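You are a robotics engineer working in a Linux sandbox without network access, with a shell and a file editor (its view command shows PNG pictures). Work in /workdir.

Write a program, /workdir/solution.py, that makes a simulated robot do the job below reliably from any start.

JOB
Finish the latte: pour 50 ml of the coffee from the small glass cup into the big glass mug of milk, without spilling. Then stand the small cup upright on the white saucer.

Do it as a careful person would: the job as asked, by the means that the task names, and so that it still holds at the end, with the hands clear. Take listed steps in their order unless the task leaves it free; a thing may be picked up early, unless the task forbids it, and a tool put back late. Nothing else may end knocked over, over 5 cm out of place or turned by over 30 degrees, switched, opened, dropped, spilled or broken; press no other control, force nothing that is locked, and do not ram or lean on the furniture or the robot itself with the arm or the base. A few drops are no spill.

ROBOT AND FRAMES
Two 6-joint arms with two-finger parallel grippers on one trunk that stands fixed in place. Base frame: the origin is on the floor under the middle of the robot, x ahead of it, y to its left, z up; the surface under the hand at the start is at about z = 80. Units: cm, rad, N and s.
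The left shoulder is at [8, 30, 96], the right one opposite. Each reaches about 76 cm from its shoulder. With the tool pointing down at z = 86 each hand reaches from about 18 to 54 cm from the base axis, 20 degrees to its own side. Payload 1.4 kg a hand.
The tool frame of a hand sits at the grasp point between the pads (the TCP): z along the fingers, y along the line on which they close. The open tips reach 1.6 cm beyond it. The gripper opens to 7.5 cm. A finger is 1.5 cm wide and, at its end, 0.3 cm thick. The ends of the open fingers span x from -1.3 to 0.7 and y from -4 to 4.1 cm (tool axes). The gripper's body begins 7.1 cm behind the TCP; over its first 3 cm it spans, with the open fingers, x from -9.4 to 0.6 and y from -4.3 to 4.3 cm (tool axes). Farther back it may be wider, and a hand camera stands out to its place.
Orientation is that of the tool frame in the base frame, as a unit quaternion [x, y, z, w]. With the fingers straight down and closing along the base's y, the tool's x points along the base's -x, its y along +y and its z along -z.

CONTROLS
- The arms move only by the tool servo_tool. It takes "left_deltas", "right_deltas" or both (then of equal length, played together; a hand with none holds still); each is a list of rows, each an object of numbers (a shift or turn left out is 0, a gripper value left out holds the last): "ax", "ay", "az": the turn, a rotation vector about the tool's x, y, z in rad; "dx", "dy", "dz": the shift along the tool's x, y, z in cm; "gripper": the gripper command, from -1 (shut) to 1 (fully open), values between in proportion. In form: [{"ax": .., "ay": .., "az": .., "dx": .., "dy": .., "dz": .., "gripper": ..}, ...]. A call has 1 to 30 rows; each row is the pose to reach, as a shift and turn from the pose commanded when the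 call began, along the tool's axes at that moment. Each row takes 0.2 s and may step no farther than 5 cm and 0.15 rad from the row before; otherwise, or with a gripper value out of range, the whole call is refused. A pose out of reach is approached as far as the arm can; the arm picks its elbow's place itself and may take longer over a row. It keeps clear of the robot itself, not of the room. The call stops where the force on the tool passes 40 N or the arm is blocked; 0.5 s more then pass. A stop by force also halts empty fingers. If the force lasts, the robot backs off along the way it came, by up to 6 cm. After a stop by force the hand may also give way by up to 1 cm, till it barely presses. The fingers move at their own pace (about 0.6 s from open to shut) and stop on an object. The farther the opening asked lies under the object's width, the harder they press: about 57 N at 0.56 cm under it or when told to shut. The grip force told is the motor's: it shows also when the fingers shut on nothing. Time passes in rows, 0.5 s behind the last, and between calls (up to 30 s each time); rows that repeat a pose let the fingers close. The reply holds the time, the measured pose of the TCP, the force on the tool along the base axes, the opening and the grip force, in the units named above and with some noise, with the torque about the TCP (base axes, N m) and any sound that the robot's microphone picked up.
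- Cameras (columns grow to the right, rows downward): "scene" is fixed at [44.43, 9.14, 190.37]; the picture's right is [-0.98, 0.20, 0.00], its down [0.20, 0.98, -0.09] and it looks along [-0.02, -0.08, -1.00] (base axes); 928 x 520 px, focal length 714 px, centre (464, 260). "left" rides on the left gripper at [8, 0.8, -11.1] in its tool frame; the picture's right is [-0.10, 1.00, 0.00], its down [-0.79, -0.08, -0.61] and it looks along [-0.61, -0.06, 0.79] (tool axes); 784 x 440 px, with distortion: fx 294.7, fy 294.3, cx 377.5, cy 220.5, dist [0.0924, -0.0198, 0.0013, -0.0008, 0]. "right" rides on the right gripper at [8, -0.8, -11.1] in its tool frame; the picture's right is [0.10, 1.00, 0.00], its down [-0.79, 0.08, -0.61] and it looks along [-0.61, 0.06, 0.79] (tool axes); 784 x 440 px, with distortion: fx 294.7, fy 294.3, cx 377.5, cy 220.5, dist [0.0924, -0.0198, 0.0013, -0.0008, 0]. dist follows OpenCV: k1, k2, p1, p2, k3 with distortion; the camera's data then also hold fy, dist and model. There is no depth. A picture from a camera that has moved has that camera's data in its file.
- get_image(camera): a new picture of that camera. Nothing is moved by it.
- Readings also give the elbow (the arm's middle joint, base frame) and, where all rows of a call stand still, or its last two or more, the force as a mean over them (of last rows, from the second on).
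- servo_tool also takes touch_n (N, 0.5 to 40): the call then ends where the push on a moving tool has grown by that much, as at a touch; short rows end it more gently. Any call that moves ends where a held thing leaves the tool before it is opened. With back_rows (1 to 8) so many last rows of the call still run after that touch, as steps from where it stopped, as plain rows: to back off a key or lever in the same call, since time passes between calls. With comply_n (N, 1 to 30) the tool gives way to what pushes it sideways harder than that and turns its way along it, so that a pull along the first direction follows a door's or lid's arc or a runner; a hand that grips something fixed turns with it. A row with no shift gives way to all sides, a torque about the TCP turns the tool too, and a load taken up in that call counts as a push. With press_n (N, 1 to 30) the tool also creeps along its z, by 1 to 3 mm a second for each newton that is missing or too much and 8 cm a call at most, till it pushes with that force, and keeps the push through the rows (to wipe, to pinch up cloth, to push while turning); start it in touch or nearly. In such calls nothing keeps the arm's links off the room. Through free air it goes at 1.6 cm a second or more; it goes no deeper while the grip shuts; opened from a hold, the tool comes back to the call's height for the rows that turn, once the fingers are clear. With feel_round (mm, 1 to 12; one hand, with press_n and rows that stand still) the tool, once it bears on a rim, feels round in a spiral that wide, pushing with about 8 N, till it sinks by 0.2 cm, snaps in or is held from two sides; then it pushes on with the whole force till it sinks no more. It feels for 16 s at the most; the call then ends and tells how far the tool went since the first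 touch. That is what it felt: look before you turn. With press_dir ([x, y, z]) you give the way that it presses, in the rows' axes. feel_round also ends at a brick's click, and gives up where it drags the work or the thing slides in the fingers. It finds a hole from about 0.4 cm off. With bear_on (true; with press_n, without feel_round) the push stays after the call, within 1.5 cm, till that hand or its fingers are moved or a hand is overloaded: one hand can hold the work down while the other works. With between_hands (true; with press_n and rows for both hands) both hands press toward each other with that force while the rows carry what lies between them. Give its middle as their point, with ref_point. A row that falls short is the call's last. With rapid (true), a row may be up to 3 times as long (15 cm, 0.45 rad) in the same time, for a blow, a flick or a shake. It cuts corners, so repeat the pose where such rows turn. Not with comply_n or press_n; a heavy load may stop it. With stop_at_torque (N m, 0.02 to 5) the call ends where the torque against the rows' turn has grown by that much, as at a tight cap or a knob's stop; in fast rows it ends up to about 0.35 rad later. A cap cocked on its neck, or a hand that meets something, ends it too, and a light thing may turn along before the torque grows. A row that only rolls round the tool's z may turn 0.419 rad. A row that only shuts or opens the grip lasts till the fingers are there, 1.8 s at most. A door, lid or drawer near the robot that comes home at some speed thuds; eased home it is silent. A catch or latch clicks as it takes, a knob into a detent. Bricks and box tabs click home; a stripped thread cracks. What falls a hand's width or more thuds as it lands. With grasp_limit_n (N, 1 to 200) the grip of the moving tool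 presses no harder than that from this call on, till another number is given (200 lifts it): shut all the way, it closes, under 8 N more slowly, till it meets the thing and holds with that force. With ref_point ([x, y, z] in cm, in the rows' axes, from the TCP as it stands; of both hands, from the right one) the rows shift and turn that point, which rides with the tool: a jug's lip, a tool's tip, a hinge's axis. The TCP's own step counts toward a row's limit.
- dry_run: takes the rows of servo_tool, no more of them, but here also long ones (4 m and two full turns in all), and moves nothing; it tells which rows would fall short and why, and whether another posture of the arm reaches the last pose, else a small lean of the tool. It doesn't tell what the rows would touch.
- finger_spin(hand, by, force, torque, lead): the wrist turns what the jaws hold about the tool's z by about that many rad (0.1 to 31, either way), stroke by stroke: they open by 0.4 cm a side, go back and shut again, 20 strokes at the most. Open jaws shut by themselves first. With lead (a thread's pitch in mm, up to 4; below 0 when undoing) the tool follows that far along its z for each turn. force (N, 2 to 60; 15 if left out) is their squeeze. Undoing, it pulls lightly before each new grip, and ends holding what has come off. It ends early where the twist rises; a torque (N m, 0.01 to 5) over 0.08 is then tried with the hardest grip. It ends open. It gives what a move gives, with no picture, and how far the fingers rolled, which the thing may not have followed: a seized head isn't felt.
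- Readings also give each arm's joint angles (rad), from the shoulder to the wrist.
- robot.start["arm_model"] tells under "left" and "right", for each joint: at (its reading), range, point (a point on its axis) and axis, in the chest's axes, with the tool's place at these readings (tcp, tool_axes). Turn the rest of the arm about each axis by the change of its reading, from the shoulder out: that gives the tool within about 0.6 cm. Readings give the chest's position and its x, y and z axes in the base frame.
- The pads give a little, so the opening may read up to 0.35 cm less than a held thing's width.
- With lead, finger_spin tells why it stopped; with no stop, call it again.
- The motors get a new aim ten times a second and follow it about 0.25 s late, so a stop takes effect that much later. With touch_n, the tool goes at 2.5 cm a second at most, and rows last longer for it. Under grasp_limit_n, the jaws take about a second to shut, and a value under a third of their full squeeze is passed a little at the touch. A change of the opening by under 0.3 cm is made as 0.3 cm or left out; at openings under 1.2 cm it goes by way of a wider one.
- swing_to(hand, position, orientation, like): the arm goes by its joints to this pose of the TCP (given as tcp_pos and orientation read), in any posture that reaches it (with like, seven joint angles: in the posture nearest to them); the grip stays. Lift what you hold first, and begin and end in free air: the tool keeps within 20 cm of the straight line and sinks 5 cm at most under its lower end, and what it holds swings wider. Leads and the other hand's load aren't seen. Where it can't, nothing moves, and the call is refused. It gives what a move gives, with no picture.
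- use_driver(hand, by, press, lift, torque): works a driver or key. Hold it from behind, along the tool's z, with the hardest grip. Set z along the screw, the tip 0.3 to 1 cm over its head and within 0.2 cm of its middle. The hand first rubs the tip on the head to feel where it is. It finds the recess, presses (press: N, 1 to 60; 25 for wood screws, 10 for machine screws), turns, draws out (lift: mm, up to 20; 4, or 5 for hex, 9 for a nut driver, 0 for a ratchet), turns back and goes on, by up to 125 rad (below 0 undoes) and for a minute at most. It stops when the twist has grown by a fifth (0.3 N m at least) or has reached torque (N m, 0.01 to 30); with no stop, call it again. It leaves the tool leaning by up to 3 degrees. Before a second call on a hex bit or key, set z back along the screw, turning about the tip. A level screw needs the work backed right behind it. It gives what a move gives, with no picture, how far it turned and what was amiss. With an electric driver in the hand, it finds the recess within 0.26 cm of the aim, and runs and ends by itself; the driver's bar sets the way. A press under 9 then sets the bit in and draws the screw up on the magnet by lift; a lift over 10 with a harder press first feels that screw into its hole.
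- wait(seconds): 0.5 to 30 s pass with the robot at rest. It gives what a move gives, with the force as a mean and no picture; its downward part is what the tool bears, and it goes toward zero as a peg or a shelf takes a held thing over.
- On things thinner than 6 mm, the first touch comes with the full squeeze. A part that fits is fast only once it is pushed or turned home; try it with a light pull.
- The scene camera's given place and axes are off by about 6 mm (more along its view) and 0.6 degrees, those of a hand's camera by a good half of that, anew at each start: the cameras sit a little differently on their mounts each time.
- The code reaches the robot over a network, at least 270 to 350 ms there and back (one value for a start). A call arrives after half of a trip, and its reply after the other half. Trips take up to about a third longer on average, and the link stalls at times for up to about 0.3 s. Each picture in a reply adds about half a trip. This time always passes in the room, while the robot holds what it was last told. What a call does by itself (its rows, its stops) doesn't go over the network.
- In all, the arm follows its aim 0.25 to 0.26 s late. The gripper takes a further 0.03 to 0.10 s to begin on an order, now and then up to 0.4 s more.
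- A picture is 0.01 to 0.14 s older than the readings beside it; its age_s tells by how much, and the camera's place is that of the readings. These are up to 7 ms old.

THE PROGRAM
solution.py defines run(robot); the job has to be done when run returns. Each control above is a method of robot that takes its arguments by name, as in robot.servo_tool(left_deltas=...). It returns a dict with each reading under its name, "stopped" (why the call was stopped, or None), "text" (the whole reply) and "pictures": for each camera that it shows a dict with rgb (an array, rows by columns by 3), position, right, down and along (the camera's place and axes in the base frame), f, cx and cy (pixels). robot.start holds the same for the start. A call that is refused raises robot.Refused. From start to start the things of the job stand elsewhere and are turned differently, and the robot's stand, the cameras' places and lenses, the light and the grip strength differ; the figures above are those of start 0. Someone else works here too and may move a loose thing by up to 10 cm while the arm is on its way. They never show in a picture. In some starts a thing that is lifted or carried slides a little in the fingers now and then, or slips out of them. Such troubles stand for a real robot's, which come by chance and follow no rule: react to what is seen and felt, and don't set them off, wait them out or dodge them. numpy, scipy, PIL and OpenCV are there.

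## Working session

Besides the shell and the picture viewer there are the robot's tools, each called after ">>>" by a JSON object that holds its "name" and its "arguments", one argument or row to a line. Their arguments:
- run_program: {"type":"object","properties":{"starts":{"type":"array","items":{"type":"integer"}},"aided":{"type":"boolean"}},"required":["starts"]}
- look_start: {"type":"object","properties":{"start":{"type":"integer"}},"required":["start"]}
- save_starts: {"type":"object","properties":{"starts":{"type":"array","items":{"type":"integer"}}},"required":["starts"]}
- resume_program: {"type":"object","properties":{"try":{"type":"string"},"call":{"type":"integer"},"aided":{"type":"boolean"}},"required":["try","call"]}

Start 0 reads:
time_s: 0.0
left_tcp_pos: [39.6, 30.16, 88.81]
left_orientation: [0.0, 1.0, -0.001, -0.002]
left_contact_force: [-0.5, 0.0, 0.9]
left_ft_torque: [0.0, 0.05, -0.01]
left_width: 7.5
left_grasp_force: 0.0
left_joint angles: [-0.005, 0.464, 0.0, 1.62, 1.063, 1.569, -0.005]
left_elbow: [19.81, 30.1, 119.6]
right_tcp_pos: [39.81, -30.03, 88.44]
right_orientation: [0.0, 1.0, 0.004, 0.002]
right_contact_force: [0.3, -0.7, 0.7]
right_ft_torque: [0.0, -0.01, 0.01]
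right_width: 7.5
right_grasp_force: 0.0
right_joint angles: [-0.005, 0.468, 0.0, 1.627, 1.044, 1.562, -0.005]
right_elbow: [19.9, -30.12, 119.6]
chest position: [0.0, 0.01, 96.0]
chest axes: [[1.0, 0.0, 0.0], [0.0, 1.0, 0.0], [0.0, 0.0, 1.0]]
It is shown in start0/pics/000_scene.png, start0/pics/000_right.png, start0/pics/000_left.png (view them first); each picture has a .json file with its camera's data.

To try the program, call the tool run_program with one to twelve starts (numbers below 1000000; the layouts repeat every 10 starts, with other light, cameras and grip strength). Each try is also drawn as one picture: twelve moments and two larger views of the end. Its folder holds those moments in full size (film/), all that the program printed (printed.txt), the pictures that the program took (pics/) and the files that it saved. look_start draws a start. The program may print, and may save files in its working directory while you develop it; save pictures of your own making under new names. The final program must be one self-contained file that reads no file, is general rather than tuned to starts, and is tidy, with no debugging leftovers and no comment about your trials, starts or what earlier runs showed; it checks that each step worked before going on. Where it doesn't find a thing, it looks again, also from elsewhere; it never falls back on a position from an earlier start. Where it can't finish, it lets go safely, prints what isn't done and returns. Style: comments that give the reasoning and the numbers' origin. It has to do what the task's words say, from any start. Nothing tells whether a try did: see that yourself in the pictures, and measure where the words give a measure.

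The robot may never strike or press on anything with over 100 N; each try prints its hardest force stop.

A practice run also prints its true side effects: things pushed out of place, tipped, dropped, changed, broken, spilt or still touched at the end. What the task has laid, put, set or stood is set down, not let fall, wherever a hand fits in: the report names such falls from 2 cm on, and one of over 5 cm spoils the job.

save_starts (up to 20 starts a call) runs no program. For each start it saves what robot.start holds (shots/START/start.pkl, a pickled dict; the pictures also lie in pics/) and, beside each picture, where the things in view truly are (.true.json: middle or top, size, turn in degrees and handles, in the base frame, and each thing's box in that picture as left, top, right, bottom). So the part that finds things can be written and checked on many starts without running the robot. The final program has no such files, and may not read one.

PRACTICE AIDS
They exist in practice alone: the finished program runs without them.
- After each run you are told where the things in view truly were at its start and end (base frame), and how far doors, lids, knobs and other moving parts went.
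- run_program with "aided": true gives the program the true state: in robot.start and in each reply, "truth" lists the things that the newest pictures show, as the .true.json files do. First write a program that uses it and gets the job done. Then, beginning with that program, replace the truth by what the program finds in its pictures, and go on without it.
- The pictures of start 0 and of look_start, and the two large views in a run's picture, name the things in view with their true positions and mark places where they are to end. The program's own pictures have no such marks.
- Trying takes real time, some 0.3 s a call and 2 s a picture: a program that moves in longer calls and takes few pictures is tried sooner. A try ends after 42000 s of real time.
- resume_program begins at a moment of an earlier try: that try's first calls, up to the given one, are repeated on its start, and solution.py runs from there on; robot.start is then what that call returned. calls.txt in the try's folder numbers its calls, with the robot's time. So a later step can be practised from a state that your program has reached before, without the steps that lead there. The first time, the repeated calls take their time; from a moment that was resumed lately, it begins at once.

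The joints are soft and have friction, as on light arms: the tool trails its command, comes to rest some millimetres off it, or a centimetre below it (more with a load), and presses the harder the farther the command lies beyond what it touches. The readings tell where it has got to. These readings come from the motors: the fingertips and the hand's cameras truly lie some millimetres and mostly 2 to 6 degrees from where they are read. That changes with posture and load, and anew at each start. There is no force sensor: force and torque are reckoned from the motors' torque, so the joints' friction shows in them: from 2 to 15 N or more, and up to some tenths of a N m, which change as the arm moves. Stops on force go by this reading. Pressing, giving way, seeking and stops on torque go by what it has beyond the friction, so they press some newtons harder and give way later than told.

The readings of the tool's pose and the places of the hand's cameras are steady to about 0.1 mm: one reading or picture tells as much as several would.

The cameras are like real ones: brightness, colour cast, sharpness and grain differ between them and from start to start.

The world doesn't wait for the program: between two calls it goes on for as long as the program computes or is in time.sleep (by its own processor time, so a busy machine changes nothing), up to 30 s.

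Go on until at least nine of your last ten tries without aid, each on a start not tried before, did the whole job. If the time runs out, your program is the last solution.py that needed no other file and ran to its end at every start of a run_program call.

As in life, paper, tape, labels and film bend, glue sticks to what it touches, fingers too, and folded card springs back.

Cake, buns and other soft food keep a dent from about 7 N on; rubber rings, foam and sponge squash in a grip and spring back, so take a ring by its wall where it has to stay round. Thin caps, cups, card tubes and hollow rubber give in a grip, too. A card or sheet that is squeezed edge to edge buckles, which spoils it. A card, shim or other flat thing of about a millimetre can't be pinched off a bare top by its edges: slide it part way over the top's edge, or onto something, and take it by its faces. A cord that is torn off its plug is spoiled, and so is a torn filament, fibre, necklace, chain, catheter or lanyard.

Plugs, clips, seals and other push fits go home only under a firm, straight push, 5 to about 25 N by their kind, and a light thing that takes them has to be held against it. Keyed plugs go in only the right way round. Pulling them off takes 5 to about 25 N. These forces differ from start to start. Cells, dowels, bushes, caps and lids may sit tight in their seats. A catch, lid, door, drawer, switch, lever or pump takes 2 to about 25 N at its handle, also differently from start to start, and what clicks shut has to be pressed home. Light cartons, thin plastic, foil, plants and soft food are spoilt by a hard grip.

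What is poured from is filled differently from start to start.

```bash
cd /workdir; ls -laR . | head -50; cat start0/pics/*.json; nproc; python3 -c "import cv2, scipy, numpy; print(cv2.__version__, scipy.__version__, numpy.__version__)"; pip list 2>/dev/null
```

```text
.:
total 16
drwxr-xr-x  4 agent agent 4096 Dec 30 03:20 .
drwxr-xr-x 22 root  root  4096 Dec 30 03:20 ..
drwxr-xr-x  2 agent agent 4096 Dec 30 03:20 pics
drwxr-xr-x  3 agent agent 4096 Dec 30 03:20 start0

./pics:
total 8
drwxr-xr-x 2 agent agent 4096 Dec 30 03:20 .
drwxr-xr-x 4 agent agent 4096 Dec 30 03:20 ..

./start0:
total 12
drwxr-xr-x 3 agent agent 4096 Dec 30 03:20 .
drwxr-xr-x 4 agent agent 4096 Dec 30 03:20 ..
drwxr-xr-x 2 agent agent 4096 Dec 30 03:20 pics

./start0/pics:
total 1576
drwxr-xr-x 2 agent agent   4096 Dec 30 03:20 .
drwxr-xr-x 3 agent agent   4096 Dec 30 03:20 ..
-rw-r--r-- 1 agent agent    275 Jan  1  1970 000_left.json
-rw-r--r-- 1 agent agent 448166 Jan  1  1970 000_left.png
-rw-r--r-- 1 agent agent    275 Jan  1  1970 000_right.json
-rw-r--r-- 1 agent agent 454637 Jan  1  1970 000_right.png
-rw-r--r-- 1 agent agent    195 Jan  1  1970 000_scene.json
-rw-r--r-- 1 agent agent 684392 Jan  1  1970 000_scene.png
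{"position": [31.63, 30.95, 99.94], "right": [0.0972, 0.9953, -0.0025], "down": [0.7894, -0.0756, 0.6092], "along": [0.6062, -0.0612, -0.793], "f": 294.7, "cx": 377.5, "cy": 220.5, "fy": 294.3, "dist": [0.0924, -0.0198, 0.0013, -0.0008, 0], "model": "radial", "age_s": 0.044}{"position": [31.71, -30.95, 99.57], "right": [-0.0989, 0.9951, 0.0085], "down": [0.7848, 0.0727, 0.6155], "along": [0.6118, 0.0675, -0.7881], "f": 294.7, "cx": 377.5, "cy": 220.5, "fy": 294.3, "dist": [0.0924, -0.0198, 0.0013, -0.0008, 0], "model": "radial", "age_s": 0.045}{"position": [44.43, 9.14, 190.37], "right": [-0.9793, 0.2025, 0.0], "down": [0.2017, 0.9757, -0.0853], "along": [-0.0173, -0.0836, -0.9964], "f": 714.3, "cx": 464.0, "cy": 260.0, "age_s": 0.104}2
4.12.0 1.16.1 2.3.5
```

View /workdir/start0/pics/000_scene.png

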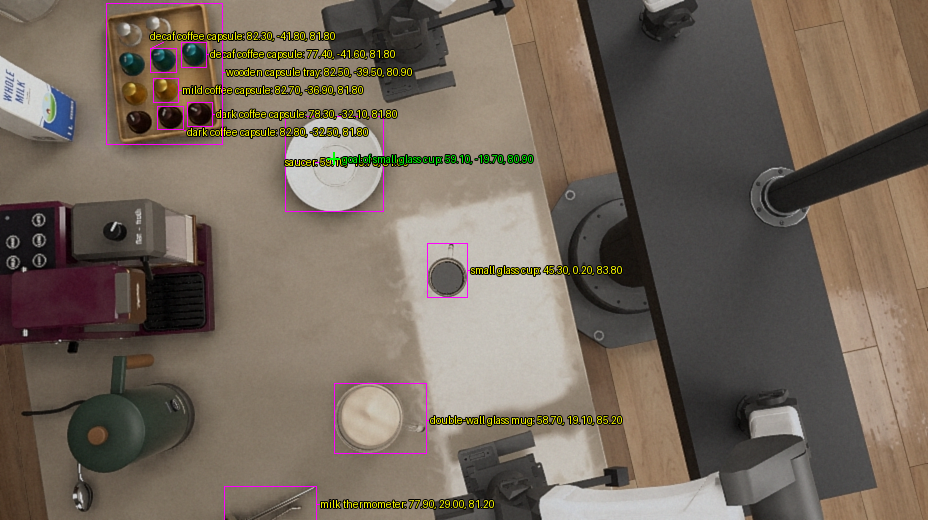

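View /workdir/start0/pics/000_right.png

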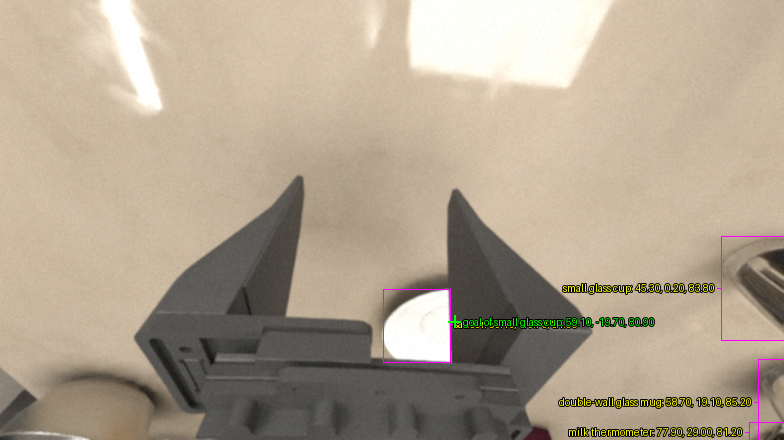

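View /workdir/start0/pics/000_left.png

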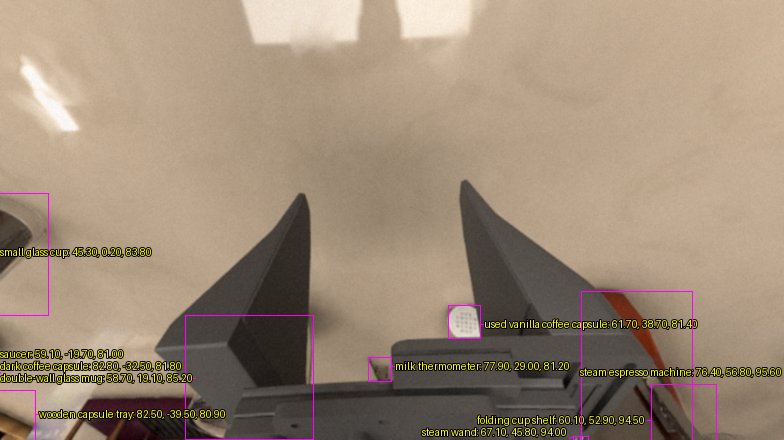

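>>> {"name": "save_starts", "arguments": {
  "starts": [0,1,2,3,4,5,6,7,8,9,10,11,12,13,14,15,16,17,18,19]
}}

```text
shots/0: start.pkl, pics/000_scene.true.json, pics/000_right.true.json, pics/000_left.true.json
shots/1: start.pkl, pics/000_scene.true.json, pics/000_right.true.json, pics/000_left.true.json
shots/2: start.pkl, pics/000_scene.true.json, pics/000_right.true.json, pics/000_left.true.json
shots/3: start.pkl, pics/000_scene.true.json, pics/000_right.true.json, pics/000_left.true.json
shots/4: start.pkl, pics/000_scene.true.json, pics/000_right.true.json, pics/000_left.true.json
shots/5: start.pkl, pics/000_scene.true.json, pics/000_right.true.json, pics/000_left.true.json
shots/6: start.pkl, pics/000_scene.true.json, pics/000_right.true.json, pics/000_left.true.json
shots/7: start.pkl, pics/000_scene.true.json, pics/000_right.true.json, pics/000_left.true.json
shots/8: start.pkl, pics/000_scene.true.json, pics/000_right.true.json, pics/000_left.true.json
shots/9: start.pkl, pics/000_scene.true.json, pics/000_right.true.json, pics/000_left.true.json
shots/10: start.pkl, pics/000_scene.true.json, pics/000_right.true.json, pics/000_left.true.json
shots/11: start.pkl, pics/000_scene.true.json, pics/000_right.true.json, pics/000_left.true.json
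shots/12: start.pkl, pics/000_scene.true.json, pics/000_right.true.json, pics/000_left.true.json
shots/13: start.pkl, pics/000_scene.true.json, pics/000_right.true.json, pics/000_left.true.json
shots/14: start.pkl, pics/000_scene.true.json, pics/000_right.true.json, pics/000_left.true.json
shots/15: start.pkl, pics/000_scene.true.json, pics/000_right.true.json, pics/000_left.true.json
shots/16: start.pkl, pics/000_scene.true.json, pics/000_right.true.json, pics/000_left.true.json
shots/17: start.pkl, pics/000_scene.true.json, pics/000_right.true.json, pics/000_left.true.json
shots/18: start.pkl, pics/000_scene.true.json, pics/000_right.true.json, pics/000_left.true.json
shots/19: start.pkl, pics/000_scene.true.json, pics/000_right.true.json, pics/000_left.true.json
```

```bash
cd /workdir; ls -R shots/0; cat shots/0/pics/000_scene.true.json; echo; python3 -c "
import pickle
d=pickle.load(open('shots/0/start.pkl','rb'))
for k,v in d.items():
    if k=='pictures':
        for c,p in v.items(): print(c,{a:(b if a!='rgb' else b.shape) for a,b in p.items()})
    else: print(k,repr(v))
"
```

```text
shots/0:
pics
start.pkl

shots/0/pics:
000_left.json
000_left.png
000_left.true.json
000_right.json
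000_right.png
000_right.true.json
000_scene.json
000_scene.png
000_scene.true.json
{"time_s": 0.0, "things": [{"name": "small glass cup", "centre": [45.3, 0.2, 83.8], "size": [8.2, 5.6, 7.6], "yaw": -109.0, "tilt": 0, "foot_top_z": [80.0, 87.6], "box": [427, 243, 467, 297]}, {"name": "double-wall glass mug", "centre": [58.7, 19.1, 85.2], "size": [12.7, 9.1, 10.4], "yaw": 153.0, "tilt": 0, "foot_top_z": [80.0, 90.4], "box": [334, 383, 426, 453]}, {"name": "saucer", "centre": [59.1, -19.7, 81.0], "size": [15.0, 14.8, 2.0], "yaw": 74.0, "tilt": 0, "foot_top_z": [80.0, 82.0], "box": [285, 116, 383, 211]}, {"name": "used vanilla coffee capsule", "centre": [61.7, 38.7, 81.4], "size": [3.7, 3.7, 2.6], "yaw": -86.0, "tilt": 107, "foot_top_z": [79.0, 83.9]}, {"name": "folding cup shelf", "centre": [60.1, 52.9, 94.5], "handles": [[60.0, 52.9, 100.0]], "moves": "turns", "axis": [-0.82, -0.57, 0.0], "pivot": [60.0, 52.4, 88.8], "now": 92.0, "shut_open": [0.0, 92.0]}, {"name": "steam wand", "centre": [67.1, 45.8, 94.0], "handles": [[67.9, 45.0, 95.4]], "moves": "turns", "axis": [-0.82, -0.57, 0.0], "pivot": [69.7, 46.5, 99.9], "now": 0.0, "shut_open": [0.0, 72.0]}, {"name": "dark coffee capsule", "centre": [78.3, -32.1, 81.8], "size": [3.7, 3.7, 2.6], "yaw": -38.0, "tilt": 0, "foot_top_z": [80.5, 83.0], "box": [187, 102, 212, 126]}, {"name": "decaf coffee capsule", "centre": [77.4, -41.6, 81.8], "size": [3.7, 3.7, 2.6], "yaw": 55.0, "tilt": 0, "foot_top_z": [80.5, 83.0], "box": [181, 42, 206, 67]}, {"name": "milk thermometer", "centre": [77.9, 29.0, 81.2], "size": [4.2, 4.2, 12.7], "yaw": 103.0, "tilt": 81, "foot_top_z": [78.1, 84.3], "box": [224, 486, 316, 520]}, {"name": "dark coffee capsule", "centre": [82.8, -32.5, 81.8], "size": [3.7, 3.7, 2.6], "yaw": 62.0, "tilt": 0, "foot_top_z":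 [80.5, 83.0], "box": [157, 106, 183, 129]}, {"name": "mild coffee capsule", "centre": [82.7, -36.9, 81.8], "size": [3.7, 3.7, 2.6], "yaw": 104.0, "tilt": 0, "foot_top_z": [80.5, 83.0], "box": [153, 78, 178, 102]}, {"name": "wooden capsule tray", "centre": [82.5, -39.5, 80.9], "size": [20.4, 15.6, 1.8], "yaw": -93.0, "tilt": 0, "foot_top_z": [80.0, 81.8], "box": [106, 3, 222, 144]}, {"name": "decaf coffee capsule", "centre": [82.3, -41.8, 81.8], "size": [3.7, 3.7, 2.6], "yaw": -180.0, "tilt": 0, "foot_top_z": [80.5, 83.0], "box": [150, 48, 176, 72]}, {"name": "steam espresso machine", "centre": [76.4, 56.8, 95.6], "size": [16.4, 42.0, 31.2], "yaw": -55.0, "tilt": 0, "foot_top_z": [80.0, 111.2]}]}
stopped None
text 'time_s: 0.0\nleft_tcp_pos: [39.6, 30.16, 88.81]\nleft_orientation: [0.0, 1.0, -0.001, -0.002]\nleft_contact_force: [-0.5, 0.0, 0.9]\nleft_ft_torque: [0.0, 0.05, -0.01]\nleft_width: 7.5\nleft_grasp_force: 0.0\nleft_joint angles: [-0.005, 0.464, 0.0, 1.62, 1.063, 1.569, -0.005]\nleft_elbow: [19.81, 30.1, 119.6]\nright_tcp_pos: [39.81, -30.03, 88.44]\nright_orientation: [0.0, 1.0, 0.004, 0.002]\nright_contact_force: [0.3, -0.7, 0.7]\nright_ft_torque: [0.0, -0.01, 0.01]\nright_width: 7.5\nright_grasp_force: 0.0\nright_joint angles: [-0.005, 0.468, 0.0, 1.627, 1.044, 1.562, -0.005]\nright_elbow: [19.9, -30.12, 119.6]\nchest position: [0.0, 0.01, 96.0]\nchest axes: [[1.0, 0.0, 0.0], [0.0, 1.0, 0.0], [0.0, 0.0, 1.0]]'
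time_s 0.0
left_tcp_pos [39.6, 30.16, 88.81]
left_orientation [0.0, 1.0, -0.001, -0.002]
left_contact_force [-0.5, 0.0, 0.9]
left_ft_torque [0.0, 0.05, -0.01]
left_width 7.5
left_grasp_force 0.0
left_joint angles [-0.005, 0.464, 0.0, 1.62, 1.063, 1.569, -0.005]
left_elbow [19.81, 30.1, 119.6]
right_tcp_pos [39.81, -30.03, 88.44]
right_orientation [0.0, 1.0, 0.004, 0.002]
right_contact_force [0.3, -0.7, 0.7]
right_ft_torque [0.0, -0.01, 0.01]
right_width 7.5
right_grasp_force 0.0
right_joint angles [-0.005, 0.468, 0.0, 1.627, 1.044, 1.562, -0.005]
right_elbow [19.9, -30.12, 119.6]
chest position [0.0, 0.01, 96.0]
chest axes [[1.0, 0.0, 0.0], [0.0, 1.0, 0.0], [0.0, 0.0, 1.0]]
scene {'position': array([ 44.43,   9.14, 190.37]), 'right': array([-0.9793,  0.2025,  0.    ]), 'down': array([ 0.2017,  0.9757, -0.0853]), 'along': array([-0.0173, -0.0836, -0.9964]), 'f': 714.3, 'cx': 464.0, 'cy': 260.0, 'age_s': 0.104, 'rgb': (520, 928, 3)}
right {'position': array([ 31.71, -30.95,  99.57]), 'right': array([-0.0989,  0.9951,  0.0085]), 'down': array([0.7848, 0.0727, 0.6155]), 'along': array([ 0.6118,  0.0675, -0.7881]), 'f': 294.7, 'cx': 377.5, 'cy': 220.5, 'fy': 294.3, 'dist': array([ 0.0924, -0.0198,  0.0013, -0.0008,  0.    ]), 'model': 'radial', 'age_s': 0.045, 'rgb': (440, 784, 3)}
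left {'position': array([31.63, 30.95, 99.94]), 'right': array([ 0.0972,  0.9953, -0.0025]), 'down': array([ 0.7894, -0.0756,  0.6092]), 'along': array([ 0.6062, -0.0612, -0.793 ]), 'f': 294.7, 'cx': 377.5, 'cy': 220.5, 'fy': 294.3, 'dist': array([ 0.0924, -0.0198,  0.0013, -0.0008,  0.    ]), 'model': 'radial', 'age_s': 0.044, 'rgb': (440, 784, 3)}
arm_model {'left': {'at': [-0.00524, 0.46338, 0.0, 1.62019, 1.06221, 1.56905, -0.00593], 'range': [[-2.58309, 3.01942], [-1.53589, 2.05949], [0.0, 0.0], [0.03491, 3.05433], [-1.53589, 1.53589], [0.03491, 3.10669], [-2.05949, 2.05949]], 'point': [[6.0, 30.0, -4.09], [8.0, 30.01, 0.0], [8.0, 30.01, 0.0], [19.8, 30.07, 23.62], [44.09, 30.19, 16.83], [48.01, 30.22, 9.41], [44.05, 30.19, 5.9]], 'axis': [[0.0, 0.0, -1.0], [-0.0052, 1.0, 0.0], [0.0, 0.0, 0.0], [-0.0052, 1.0, 0.0], [-0.0052, 1.0, 0.0], [1.0, 0.0052, -0.0041], [0.0041, 0.0018, 1.0]], 'slides': [False, False, False, False, False, False, False], 'tcp': [39.59, 30.17, -7.19], 'tool_axes': [[-1.0, 0.0008, 0.0041], [0.0007, 1.0, -0.0018], [-0.0041, -0.0018, -1.0]]}, 'right': {'at': [-0.00454, 0.4681, 0.0, 1.62682, 1.04353, 1.56137, -0.00489], 'range': [[-2.58309, 3.01942], [-1.53589, 2.05949], [0.0, 0.0], [0.03491, 3.05433], [-1.53589, 1.53589], [0.03491, 3.10669], [-2.05949, 2.05949]], 'point': [[6.0, -30.0, -4.09], [8.0, -30.01, 0.0], [8.0, -30.01, 0.0], [19.91, -30.06, 23.56], [44.13, -30.17, 16.49], [48.1, -30.19, 9.1], [44.16, -30.14, 5.56]], 'axis': [[0.0, 0.0, 1.0], [0.0045, 1.0, 0.0], [0.0, 0.0, 0.0], [0.0045, 1.0, 0.0], [0.0045, 1.0, 0.0], [-1.0, 0.0045, -0.0031], [0.0031, 0.0093, -1.0]], 'slides': [False, False, False, False, False, False, False], 'tcp': [39.8, -30.02, -7.55], 'tool_axes': [[-1.0, -0.0004, -0.0031], [-0.0004, 1.0, 0.0093], [0.0031, 0.0093, -1.0]]}}
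```

```bash
cd /workdir; mkdir -p dev; cat > dev/mont.py <<'E'
import pickle, numpy as np, cv2
ims=[]
for s in range(20):
    d=pickle.load(open(f'shots/{s}/start.pkl','rb'))
    im=d['pictures']['scene']['rgb'][:,:,::-1].copy()
    cv2.putText(im,str(s),(10,40),0,1.3,(0,255,255),3)
    ims.append(im)
for k in range(4):
    g=ims[k*6:k*6+6]
    while len(g)<6: g.append(np.zeros_like(ims[0]))
    cv2.imwrite(f'dev/m{k}.png',np.vstack([np.hstack(g[i*2:i*2+2]) for i in range(3)]))
E
python3 dev/mont.py
python3 - <<'E'
import json,pickle
for s in range(20):
    t=json.load(open(f'/workdir/shots/{s}/pics/000_scene.true.json'))
    d=pickle.load(open(f'/workdir/shots/{s}/start.pkl','rb'))
    print(s, d['pictures']['scene']['position'], d['pictures']['scene']['f'], d['left_tcp_pos'], d['right_tcp_pos'])
    for o in (t if isinstance(t,list) else t['things']):
        if any(w in o['name'] for w in ('glass','saucer')): print('   ',o)
E
```

```text
0 [ 44.43   9.14 190.37] 714.3 [39.6, 30.16, 88.81] [39.81, -30.03, 88.44]
    {'name': 'small glass cup', 'centre': [45.3, 0.2, 83.8], 'size': [8.2, 5.6, 7.6], 'yaw': -109.0, 'tilt': 0, 'foot_top_z': [80.0, 87.6], 'box': [427, 243, 467, 297]}
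    {'name': 'double-wall glass mug', 'centre': [58.7, 19.1, 85.2], 'size': [12.7, 9.1, 10.4], 'yaw': 153.0, 'tilt': 0, 'foot_top_z': [80.0, 90.4], 'box': [334, 383, 426, 453]}
    {'name': 'saucer', 'centre': [59.1, -19.7, 81.0], 'size': [15.0, 14.8, 2.0], 'yaw': 74.0, 'tilt': 0, 'foot_top_z': [80.0, 82.0], 'box': [285, 116, 383, 211]}
1 [ 37.71  19.29 189.85] 714.3 [39.71, 30.14, 88.82] [39.78, -30.08, 88.44]
    {'name': 'small glass cup', 'centre': [36.3, -2.7, 83.8], 'size': [8.2, 5.6, 7.6], 'yaw': 131.0, 'tilt': 0, 'foot_top_z': [80.0, 87.6], 'box': [469, 309, 509, 361]}
    {'name': 'double-wall glass mug', 'centre': [58.8, 9.9, 85.2], 'size': [12.7, 9.1, 10.4], 'yaw': -146.0, 'tilt': 0, 'foot_top_z': [80.0, 90.4], 'box': [277, 370, 368, 439]}
    {'name': 'saucer', 'centre': [52.5, -28.6, 81.0], 'size': [15.0, 14.8, 2.0], 'yaw': -7.0, 'tilt': 0, 'foot_top_z': [80.0, 82.0], 'box': [368, 135, 458, 218]}
2 [ 27.72  17.28 187.45] 712.7 [39.59, 30.19, 88.62] [39.76, -30.14, 88.48]
    {'name': 'small glass cup', 'centre': [37.7, 7.2, 83.8], 'size': [8.2, 5.6, 7.6], 'yaw': 178.0, 'tilt': 0, 'foot_top_z': [80.0, 87.6], 'box': [438, 324, 485, 374]}
    {'name': 'double-wall glass mug', 'centre': [55.4, 17.2, 85.2], 'size': [12.7, 9.1, 10.4], 'yaw': -173.0, 'tilt': 0, 'foot_top_z': [80.0, 90.4], 'box': [281, 268, 363, 341]}
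    {'name': 'saucer', 'centre': [51.8, -20.6, 81.0], 'size': [15.0, 14.8, 2.0], 'yaw': -7.0, 'tilt': 0, 'foot_top_z': [80.0, 82.0], 'box': [479, 125, 573, 213]}
3 [ 23.79  -2.62 184.84] 611.3 [39.61, 30.01, 88.55] [39.68, -29.93, 88.44]
    {'name': 'small glass cup', 'centre': [44.1, 7.6, 83.8], 'size': [8.2, 5.6, 7.6], 'yaw': -128.0, 'tilt': 0, 'foot_top_z': [80.0, 87.6], 'box': [396, 250, 437, 294]}
    {'name': 'double-wall glass mug', 'centre': [57.3, 19.2, 85.2], 'size': [12.7, 9.1, 10.4], 'yaw': -179.0, 'tilt': 0, 'foot_top_z': [80.0, 90.4], 'box': [335, 145, 393, 225]}
    {'name': 'saucer', 'centre': [44.5, -20.4, 81.0], 'size': [15.0, 14.8, 2.0], 'yaw': 152.0, 'tilt': 0, 'foot_top_z': [80.0, 82.0], 'box': [539, 259, 621, 345]}
4 [ 18.9   -9.74 182.05] 652.2 [39.9, 29.72, 88.53] [39.88, -30.05, 88.47]
    {'name': 'small glass cup', 'centre': [48.8, 1.1, 83.8], 'size': [8.2, 5.6, 7.6], 'yaw': -46.0, 'tilt': 0, 'foot_top_z': [80.0, 87.6], 'box': [439, 278, 489, 323]}
    {'name': 'double-wall glass mug', 'centre': [57.7, 14.6, 85.2], 'size': [12.7, 9.1, 10.4], 'yaw': -100.0, 'tilt': 0, 'foot_top_z': [80.0, 90.4], 'box': [365, 175, 439, 244]}
    {'name': 'saucer', 'centre': [51.9, -18.7, 81.0], 'size': [15.0, 14.8, 2.0], 'yaw': -79.0, 'tilt': 0, 'foot_top_z': [80.0, 82.0], 'box': [542, 282, 637, 374]}
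5 [ 27.9  -11.1  188.08] 594.6 [39.85, 29.77, 88.54] [39.66, -30.23, 88.43]
    {'name': 'small glass cup', 'centre': [40.0, 6.7, 83.8], 'size': [8.2, 5.6, 7.6], 'yaw': 70.0, 'tilt': 0, 'foot_top_z': [80.0, 87.6], 'box': [384, 278, 421, 317]}
    {'name': 'double-wall glass mug', 'centre': [60.0, 14.7, 85.2], 'size': [12.7, 9.1, 10.4], 'yaw': -96.0, 'tilt': 0, 'foot_top_z': [80.0, 90.4], 'box': [376, 139, 441, 199]}
    {'name': 'saucer', 'centre': [49.8, -21.9, 81.0], 'size': [15.0, 14.8, 2.0], 'yaw': 72.0, 'tilt': 0, 'foot_top_z': [80.0, 82.0], 'box': [526, 280, 609, 363]}
6 [ 26.22 -17.87 183.13] 573.2 [39.85, 29.8, 88.64] [39.74, -30.06, 88.54]
    {'name': 'small glass cup', 'centre': [42.7, 10.4, 83.8], 'size': [8.2, 5.6, 7.6], 'yaw': 118.0, 'tilt': 0, 'foot_top_z': [80.0, 87.6], 'box': [396, 271, 440, 311]}
    {'name': 'double-wall glass mug', 'centre': [58.3, 20.1, 85.2], 'size': [12.7, 9.1, 10.4], 'yaw': -59.0, 'tilt': 0, 'foot_top_z': [80.0, 90.4], 'box': [405, 161, 473, 222]}
    {'name': 'saucer', 'centre': [58.8, -11.1, 81.0], 'size': [15.0, 14.8, 2.0], 'yaw': -120.0, 'tilt': 0, 'foot_top_z': [80.0, 82.0], 'box': [524, 274, 607, 354]}
7 [ 13.75  -0.56 189.39] 601.0 [39.63, 29.77, 88.51] [39.74, -30.24, 88.44]
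    {'name': 'small glass cup', 'centre': [34.7, 5.9, 83.8], 'size': [8.2, 5.6, 7.6], 'yaw': -121.0, 'tilt': 0, 'foot_top_z': [80.0, 87.6], 'box': [405, 304, 448, 341]}
    {'name': 'double-wall glass mug', 'centre': [59.5, 3.9, 85.2], 'size': [12.7, 9.1, 10.4], 'yaw': 120.0, 'tilt': 0, 'foot_top_z': [80.0, 90.4], 'box': [413, 157, 476, 217]}
    {'name': 'saucer', 'centre': [57.5, -19.5, 81.0], 'size': [15.0, 14.8, 2.0], 'yaw': 104.0, 'tilt': 0, 'foot_top_z': [80.0, 82.0], 'box': [527, 178, 605, 251]}
8 [ 28.82 -18.66 185.78] 526.2 [39.75, 30.03, 88.56] [39.71, -30.32, 88.44]
    {'name': 'small glass cup', 'centre': [34.1, 21.6, 83.8], 'size': [8.2, 5.6, 7.6], 'yaw': 170.0, 'tilt': 0, 'foot_top_z': [80.0, 87.6], 'box': [404, 206, 443, 242]}
    {'name': 'double-wall glass mug', 'centre': [52.0, 25.1, 85.2], 'size': [12.7, 9.1, 10.4], 'yaw': 155.0, 'tilt': 0, 'foot_top_z': [80.0, 90.4], 'box': [468, 151, 530, 205]}
    {'name': 'saucer', 'centre': [55.8, -12.1, 81.0], 'size': [15.0, 14.8, 2.0], 'yaw': 15.0, 'tilt': 0, 'foot_top_z': [80.0, 82.0], 'box': [546, 306, 622, 382]}
9 [ 73.13  19.56 184.83] 714.3 [39.65, 30.01, 88.41] [39.61, -30.27, 88.42]
    {'name': 'small glass cup', 'centre': [42.0, 9.4, 83.8], 'size': [8.2, 5.6, 7.6], 'yaw': 99.0, 'tilt': 0, 'foot_top_z': [80.0, 87.6], 'box': [498, 252, 552, 301]}
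    {'name': 'double-wall glass mug', 'centre': [58.1, 27.3, 85.2], 'size': [12.7, 9.1, 10.4], 'yaw': 39.0, 'tilt': 0, 'foot_top_z': [80.0, 90.4], 'box': [544, 389, 619, 490]}
    {'name': 'saucer', 'centre': [62.4, -14.9, 81.0], 'size': [15.0, 14.8, 2.0], 'yaw': 20.0, 'tilt': 0, 'foot_top_z': [80.0, 82.0], 'box': [262, 266, 363, 363]}
10 [ 5.0800e+01 -4.0000e-02  1.9057e+02] 655.8 [39.44, 30.03, 88.78] [39.82, -30.03, 88.46]
    {'name': 'small glass cup', 'centre': [45.3, 0.2, 83.8], 'size': [8.2, 5.6, 7.6], 'yaw': -109.0, 'tilt': 0, 'foot_top_z': [80.0, 87.6], 'box': [456, 251, 506, 288]}
    {'name': 'double-wall glass mug', 'centre': [58.7, 19.1, 85.2], 'size': [12.7, 9.1, 10.4], 'yaw': 153.0, 'tilt': 0, 'foot_top_z': [80.0, 90.4], 'box': [334, 145, 397, 223]}
    {'name': 'saucer', 'centre': [59.1, -19.7, 81.0], 'size': [15.0, 14.8, 2.0], 'yaw': 74.0, 'tilt': 0, 'foot_top_z': [80.0, 82.0], 'box': [558, 141, 650, 233]}
11 [ 24.41  16.15 189.42] 700.1 [39.49, 30.28, 88.77] [39.81, -29.95, 88.44]
    {'name': 'small glass cup', 'centre': [36.3, -2.7, 83.8], 'size': [8.2, 5.6, 7.6], 'yaw': 131.0, 'tilt': 0, 'foot_top_z': [80.0, 87.6], 'box': [477, 301, 515, 358]}
    {'name': 'double-wall glass mug', 'centre': [58.8, 9.9, 85.2], 'size': [12.7, 9.1, 10.4], 'yaw': -146.0, 'tilt': 0, 'foot_top_z': [80.0, 90.4], 'box': [286, 238, 373, 305]}
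    {'name': 'saucer', 'centre': [52.5, -28.6, 81.0], 'size': [15.0, 14.8, 2.0], 'yaw': -7.0, 'tilt': 0, 'foot_top_z': [80.0, 82.0], 'box': [495, 120, 581, 202]}
12 [ 25.24  15.74 187.46] 702.5 [39.61, 30.0, 88.62] [39.77, -29.92, 88.44]
    {'name': 'small glass cup', 'centre': [37.7, 7.2, 83.8], 'size': [8.2, 5.6, 7.6], 'yaw': 178.0, 'tilt': 0, 'foot_top_z': [80.0, 87.6], 'box': [428, 314, 471, 366]}
    {'name': 'double-wall glass mug', 'centre': [55.4, 17.2, 85.2], 'size': [12.7, 9.1, 10.4], 'yaw': -173.0, 'tilt': 0, 'foot_top_z': [80.0, 90.4], 'box': [279, 247, 356, 322]}
    {'name': 'saucer', 'centre': [51.8, -20.6, 81.0], 'size': [15.0, 14.8, 2.0], 'yaw': -7.0, 'tilt': 0, 'foot_top_z': [80.0, 82.0], 'box': [487, 126, 580, 213]}
13 [ 51.18  20.81 183.63] 629.3 [39.66, 30.03, 88.62] [39.69, -30.1, 88.49]
    {'name': 'small glass cup', 'centre': [44.1, 7.6, 83.8], 'size': [8.2, 5.6, 7.6], 'yaw': -128.0, 'tilt': 0, 'foot_top_z': [80.0, 87.6], 'box': [436, 321, 473, 372]}
    {'name': 'double-wall glass mug', 'centre': [57.3, 19.2, 85.2], 'size': [12.7, 9.1, 10.4], 'yaw': -179.0, 'tilt': 0, 'foot_top_z': [80.0, 90.4], 'box': [371, 428, 452, 497]}
    {'name': 'saucer', 'centre': [44.5, -20.4, 81.0], 'size': [15.0, 14.8, 2.0], 'yaw': 152.0, 'tilt': 0, 'foot_top_z': [80.0, 82.0], 'box': [332, 167, 419, 249]}
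14 [ 30.47   9.6  184.99] 714.3 [39.87, 30.31, 88.59] [39.82, -30.02, 88.46]
    {'name': 'small glass cup', 'centre': [48.8, 1.1, 83.8], 'size': [8.2, 5.6, 7.6], 'yaw': -46.0, 'tilt': 0, 'foot_top_z': [80.0, 87.6], 'box': [418, 228, 459, 285]}
    {'name': 'double-wall glass mug', 'centre': [57.7, 14.6, 85.2], 'size': [12.7, 9.1, 10.4], 'yaw': -100.0, 'tilt': 0, 'foot_top_z': [80.0, 90.4], 'box': [274, 216, 368, 286]}
    {'name': 'saucer', 'centre': [51.9, -18.7, 81.0], 'size': [15.0, 14.8, 2.0], 'yaw': -79.0, 'tilt': 0, 'foot_top_z': [80.0, 82.0], 'box': [493, 126, 592, 221]}
15 [  4.59 -11.88 218.89] 714.3 [39.82, 30.12, 88.48] [39.66, -30.11, 88.43]
    {'name': 'small glass cup', 'centre': [40.0, 6.7, 83.8], 'size': [8.2, 5.6, 7.6], 'yaw': 70.0, 'tilt': 0, 'foot_top_z': [80.0, 87.6], 'box': [410, 286, 446, 322]}
    {'name': 'double-wall glass mug', 'centre': [60.0, 14.7, 85.2], 'size': [12.7, 9.1, 10.4], 'yaw': -96.0, 'tilt': 0, 'foot_top_z': [80.0, 90.4], 'box': [384, 166, 445, 220]}
    {'name': 'saucer', 'centre': [49.8, -21.9, 81.0], 'size': [15.0, 14.8, 2.0], 'yaw': 72.0, 'tilt': 0, 'foot_top_z': [80.0, 82.0], 'box': [541, 261, 612, 332]}
16 [ 28.75   1.36 185.67] 661.9 [39.86, 30.11, 88.47] [39.65, -29.98, 88.44]
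    {'name': 'small glass cup', 'centre': [42.7, 10.4, 83.8], 'size': [8.2, 5.6, 7.6], 'yaw': 118.0, 'tilt': 0, 'foot_top_z': [80.0, 87.6], 'box': [386, 237, 435, 277]}
    {'name': 'double-wall glass mug', 'centre': [58.3, 20.1, 85.2], 'size': [12.7, 9.1, 10.4], 'yaw': -59.0, 'tilt': 0, 'foot_top_z': [80.0, 90.4], 'box': [307, 128, 388, 194]}
    {'name': 'saucer', 'centre': [58.8, -11.1, 81.0], 'size': [15.0, 14.8, 2.0], 'yaw': -120.0, 'tilt': 0, 'foot_top_z': [80.0, 82.0], 'box': [502, 126, 593, 216]}
17 [ 21.27  -2.05 191.47] 621.0 [39.67, 30.24, 88.56] [39.8, -29.98, 88.44]
    {'name': 'small glass cup', 'centre': [34.7, 5.9, 83.8], 'size': [8.2, 5.6, 7.6], 'yaw': -121.0, 'tilt': 0, 'foot_top_z': [80.0, 87.6], 'box': [408, 290, 450, 328]}
    {'name': 'double-wall glass mug', 'centre': [59.5, 3.9, 85.2], 'size': [12.7, 9.1, 10.4], 'yaw': 120.0, 'tilt': 0, 'foot_top_z': [80.0, 90.4], 'box': [425, 139, 493, 199]}
    {'name': 'saucer', 'centre': [57.5, -19.5, 81.0], 'size': [15.0, 14.8, 2.0], 'yaw': 104.0, 'tilt': 0, 'foot_top_z': [80.0, 82.0], 'box': [543, 169, 624, 246]}
18 [ 16.79  -2.06 185.93] 644.4 [39.73, 29.76, 88.67] [39.77, -30.0, 88.55]
    {'name': 'small glass cup', 'centre': [34.1, 21.6, 83.8], 'size': [8.2, 5.6, 7.6], 'yaw': 170.0, 'tilt': 0, 'foot_top_z': [80.0, 87.6], 'box': [317, 279, 358, 332]}
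    {'name': 'double-wall glass mug', 'centre': [52.0, 25.1, 85.2], 'size': [12.7, 9.1, 10.4], 'yaw': 155.0, 'tilt': 0, 'foot_top_z': [80.0, 90.4], 'box': [306, 154, 367, 226]}
    {'name': 'saucer', 'centre': [55.8, -12.1, 81.0], 'size': [15.0, 14.8, 2.0], 'yaw': 15.0, 'tilt': 0, 'foot_top_z': [80.0, 82.0], 'box': [513, 174, 600, 256]}
19 [ 73.95  11.55 186.08] 714.3 [39.74, 30.06, 88.54] [39.59, -29.76, 88.39]
    {'name': 'small glass cup', 'centre': [42.0, 9.4, 83.8], 'size': [8.2, 5.6, 7.6], 'yaw': 99.0, 'tilt': 0, 'foot_top_z': [80.0, 87.6], 'box': [490, 257, 544, 304]}
    {'name': 'double-wall glass mug', 'centre': [58.1, 27.3, 85.2], 'size': [12.7, 9.1, 10.4], 'yaw': 39.0, 'tilt': 0, 'foot_top_z': [80.0, 90.4], 'box': [568, 375, 642, 469]}
    {'name': 'saucer', 'centre': [62.4, -14.9, 81.0], 'size': [15.0, 14.8, 2.0], 'yaw': 20.0, 'tilt': 0, 'foot_top_z': [80.0, 82.0], 'box': [266, 312, 368, 412]}
```

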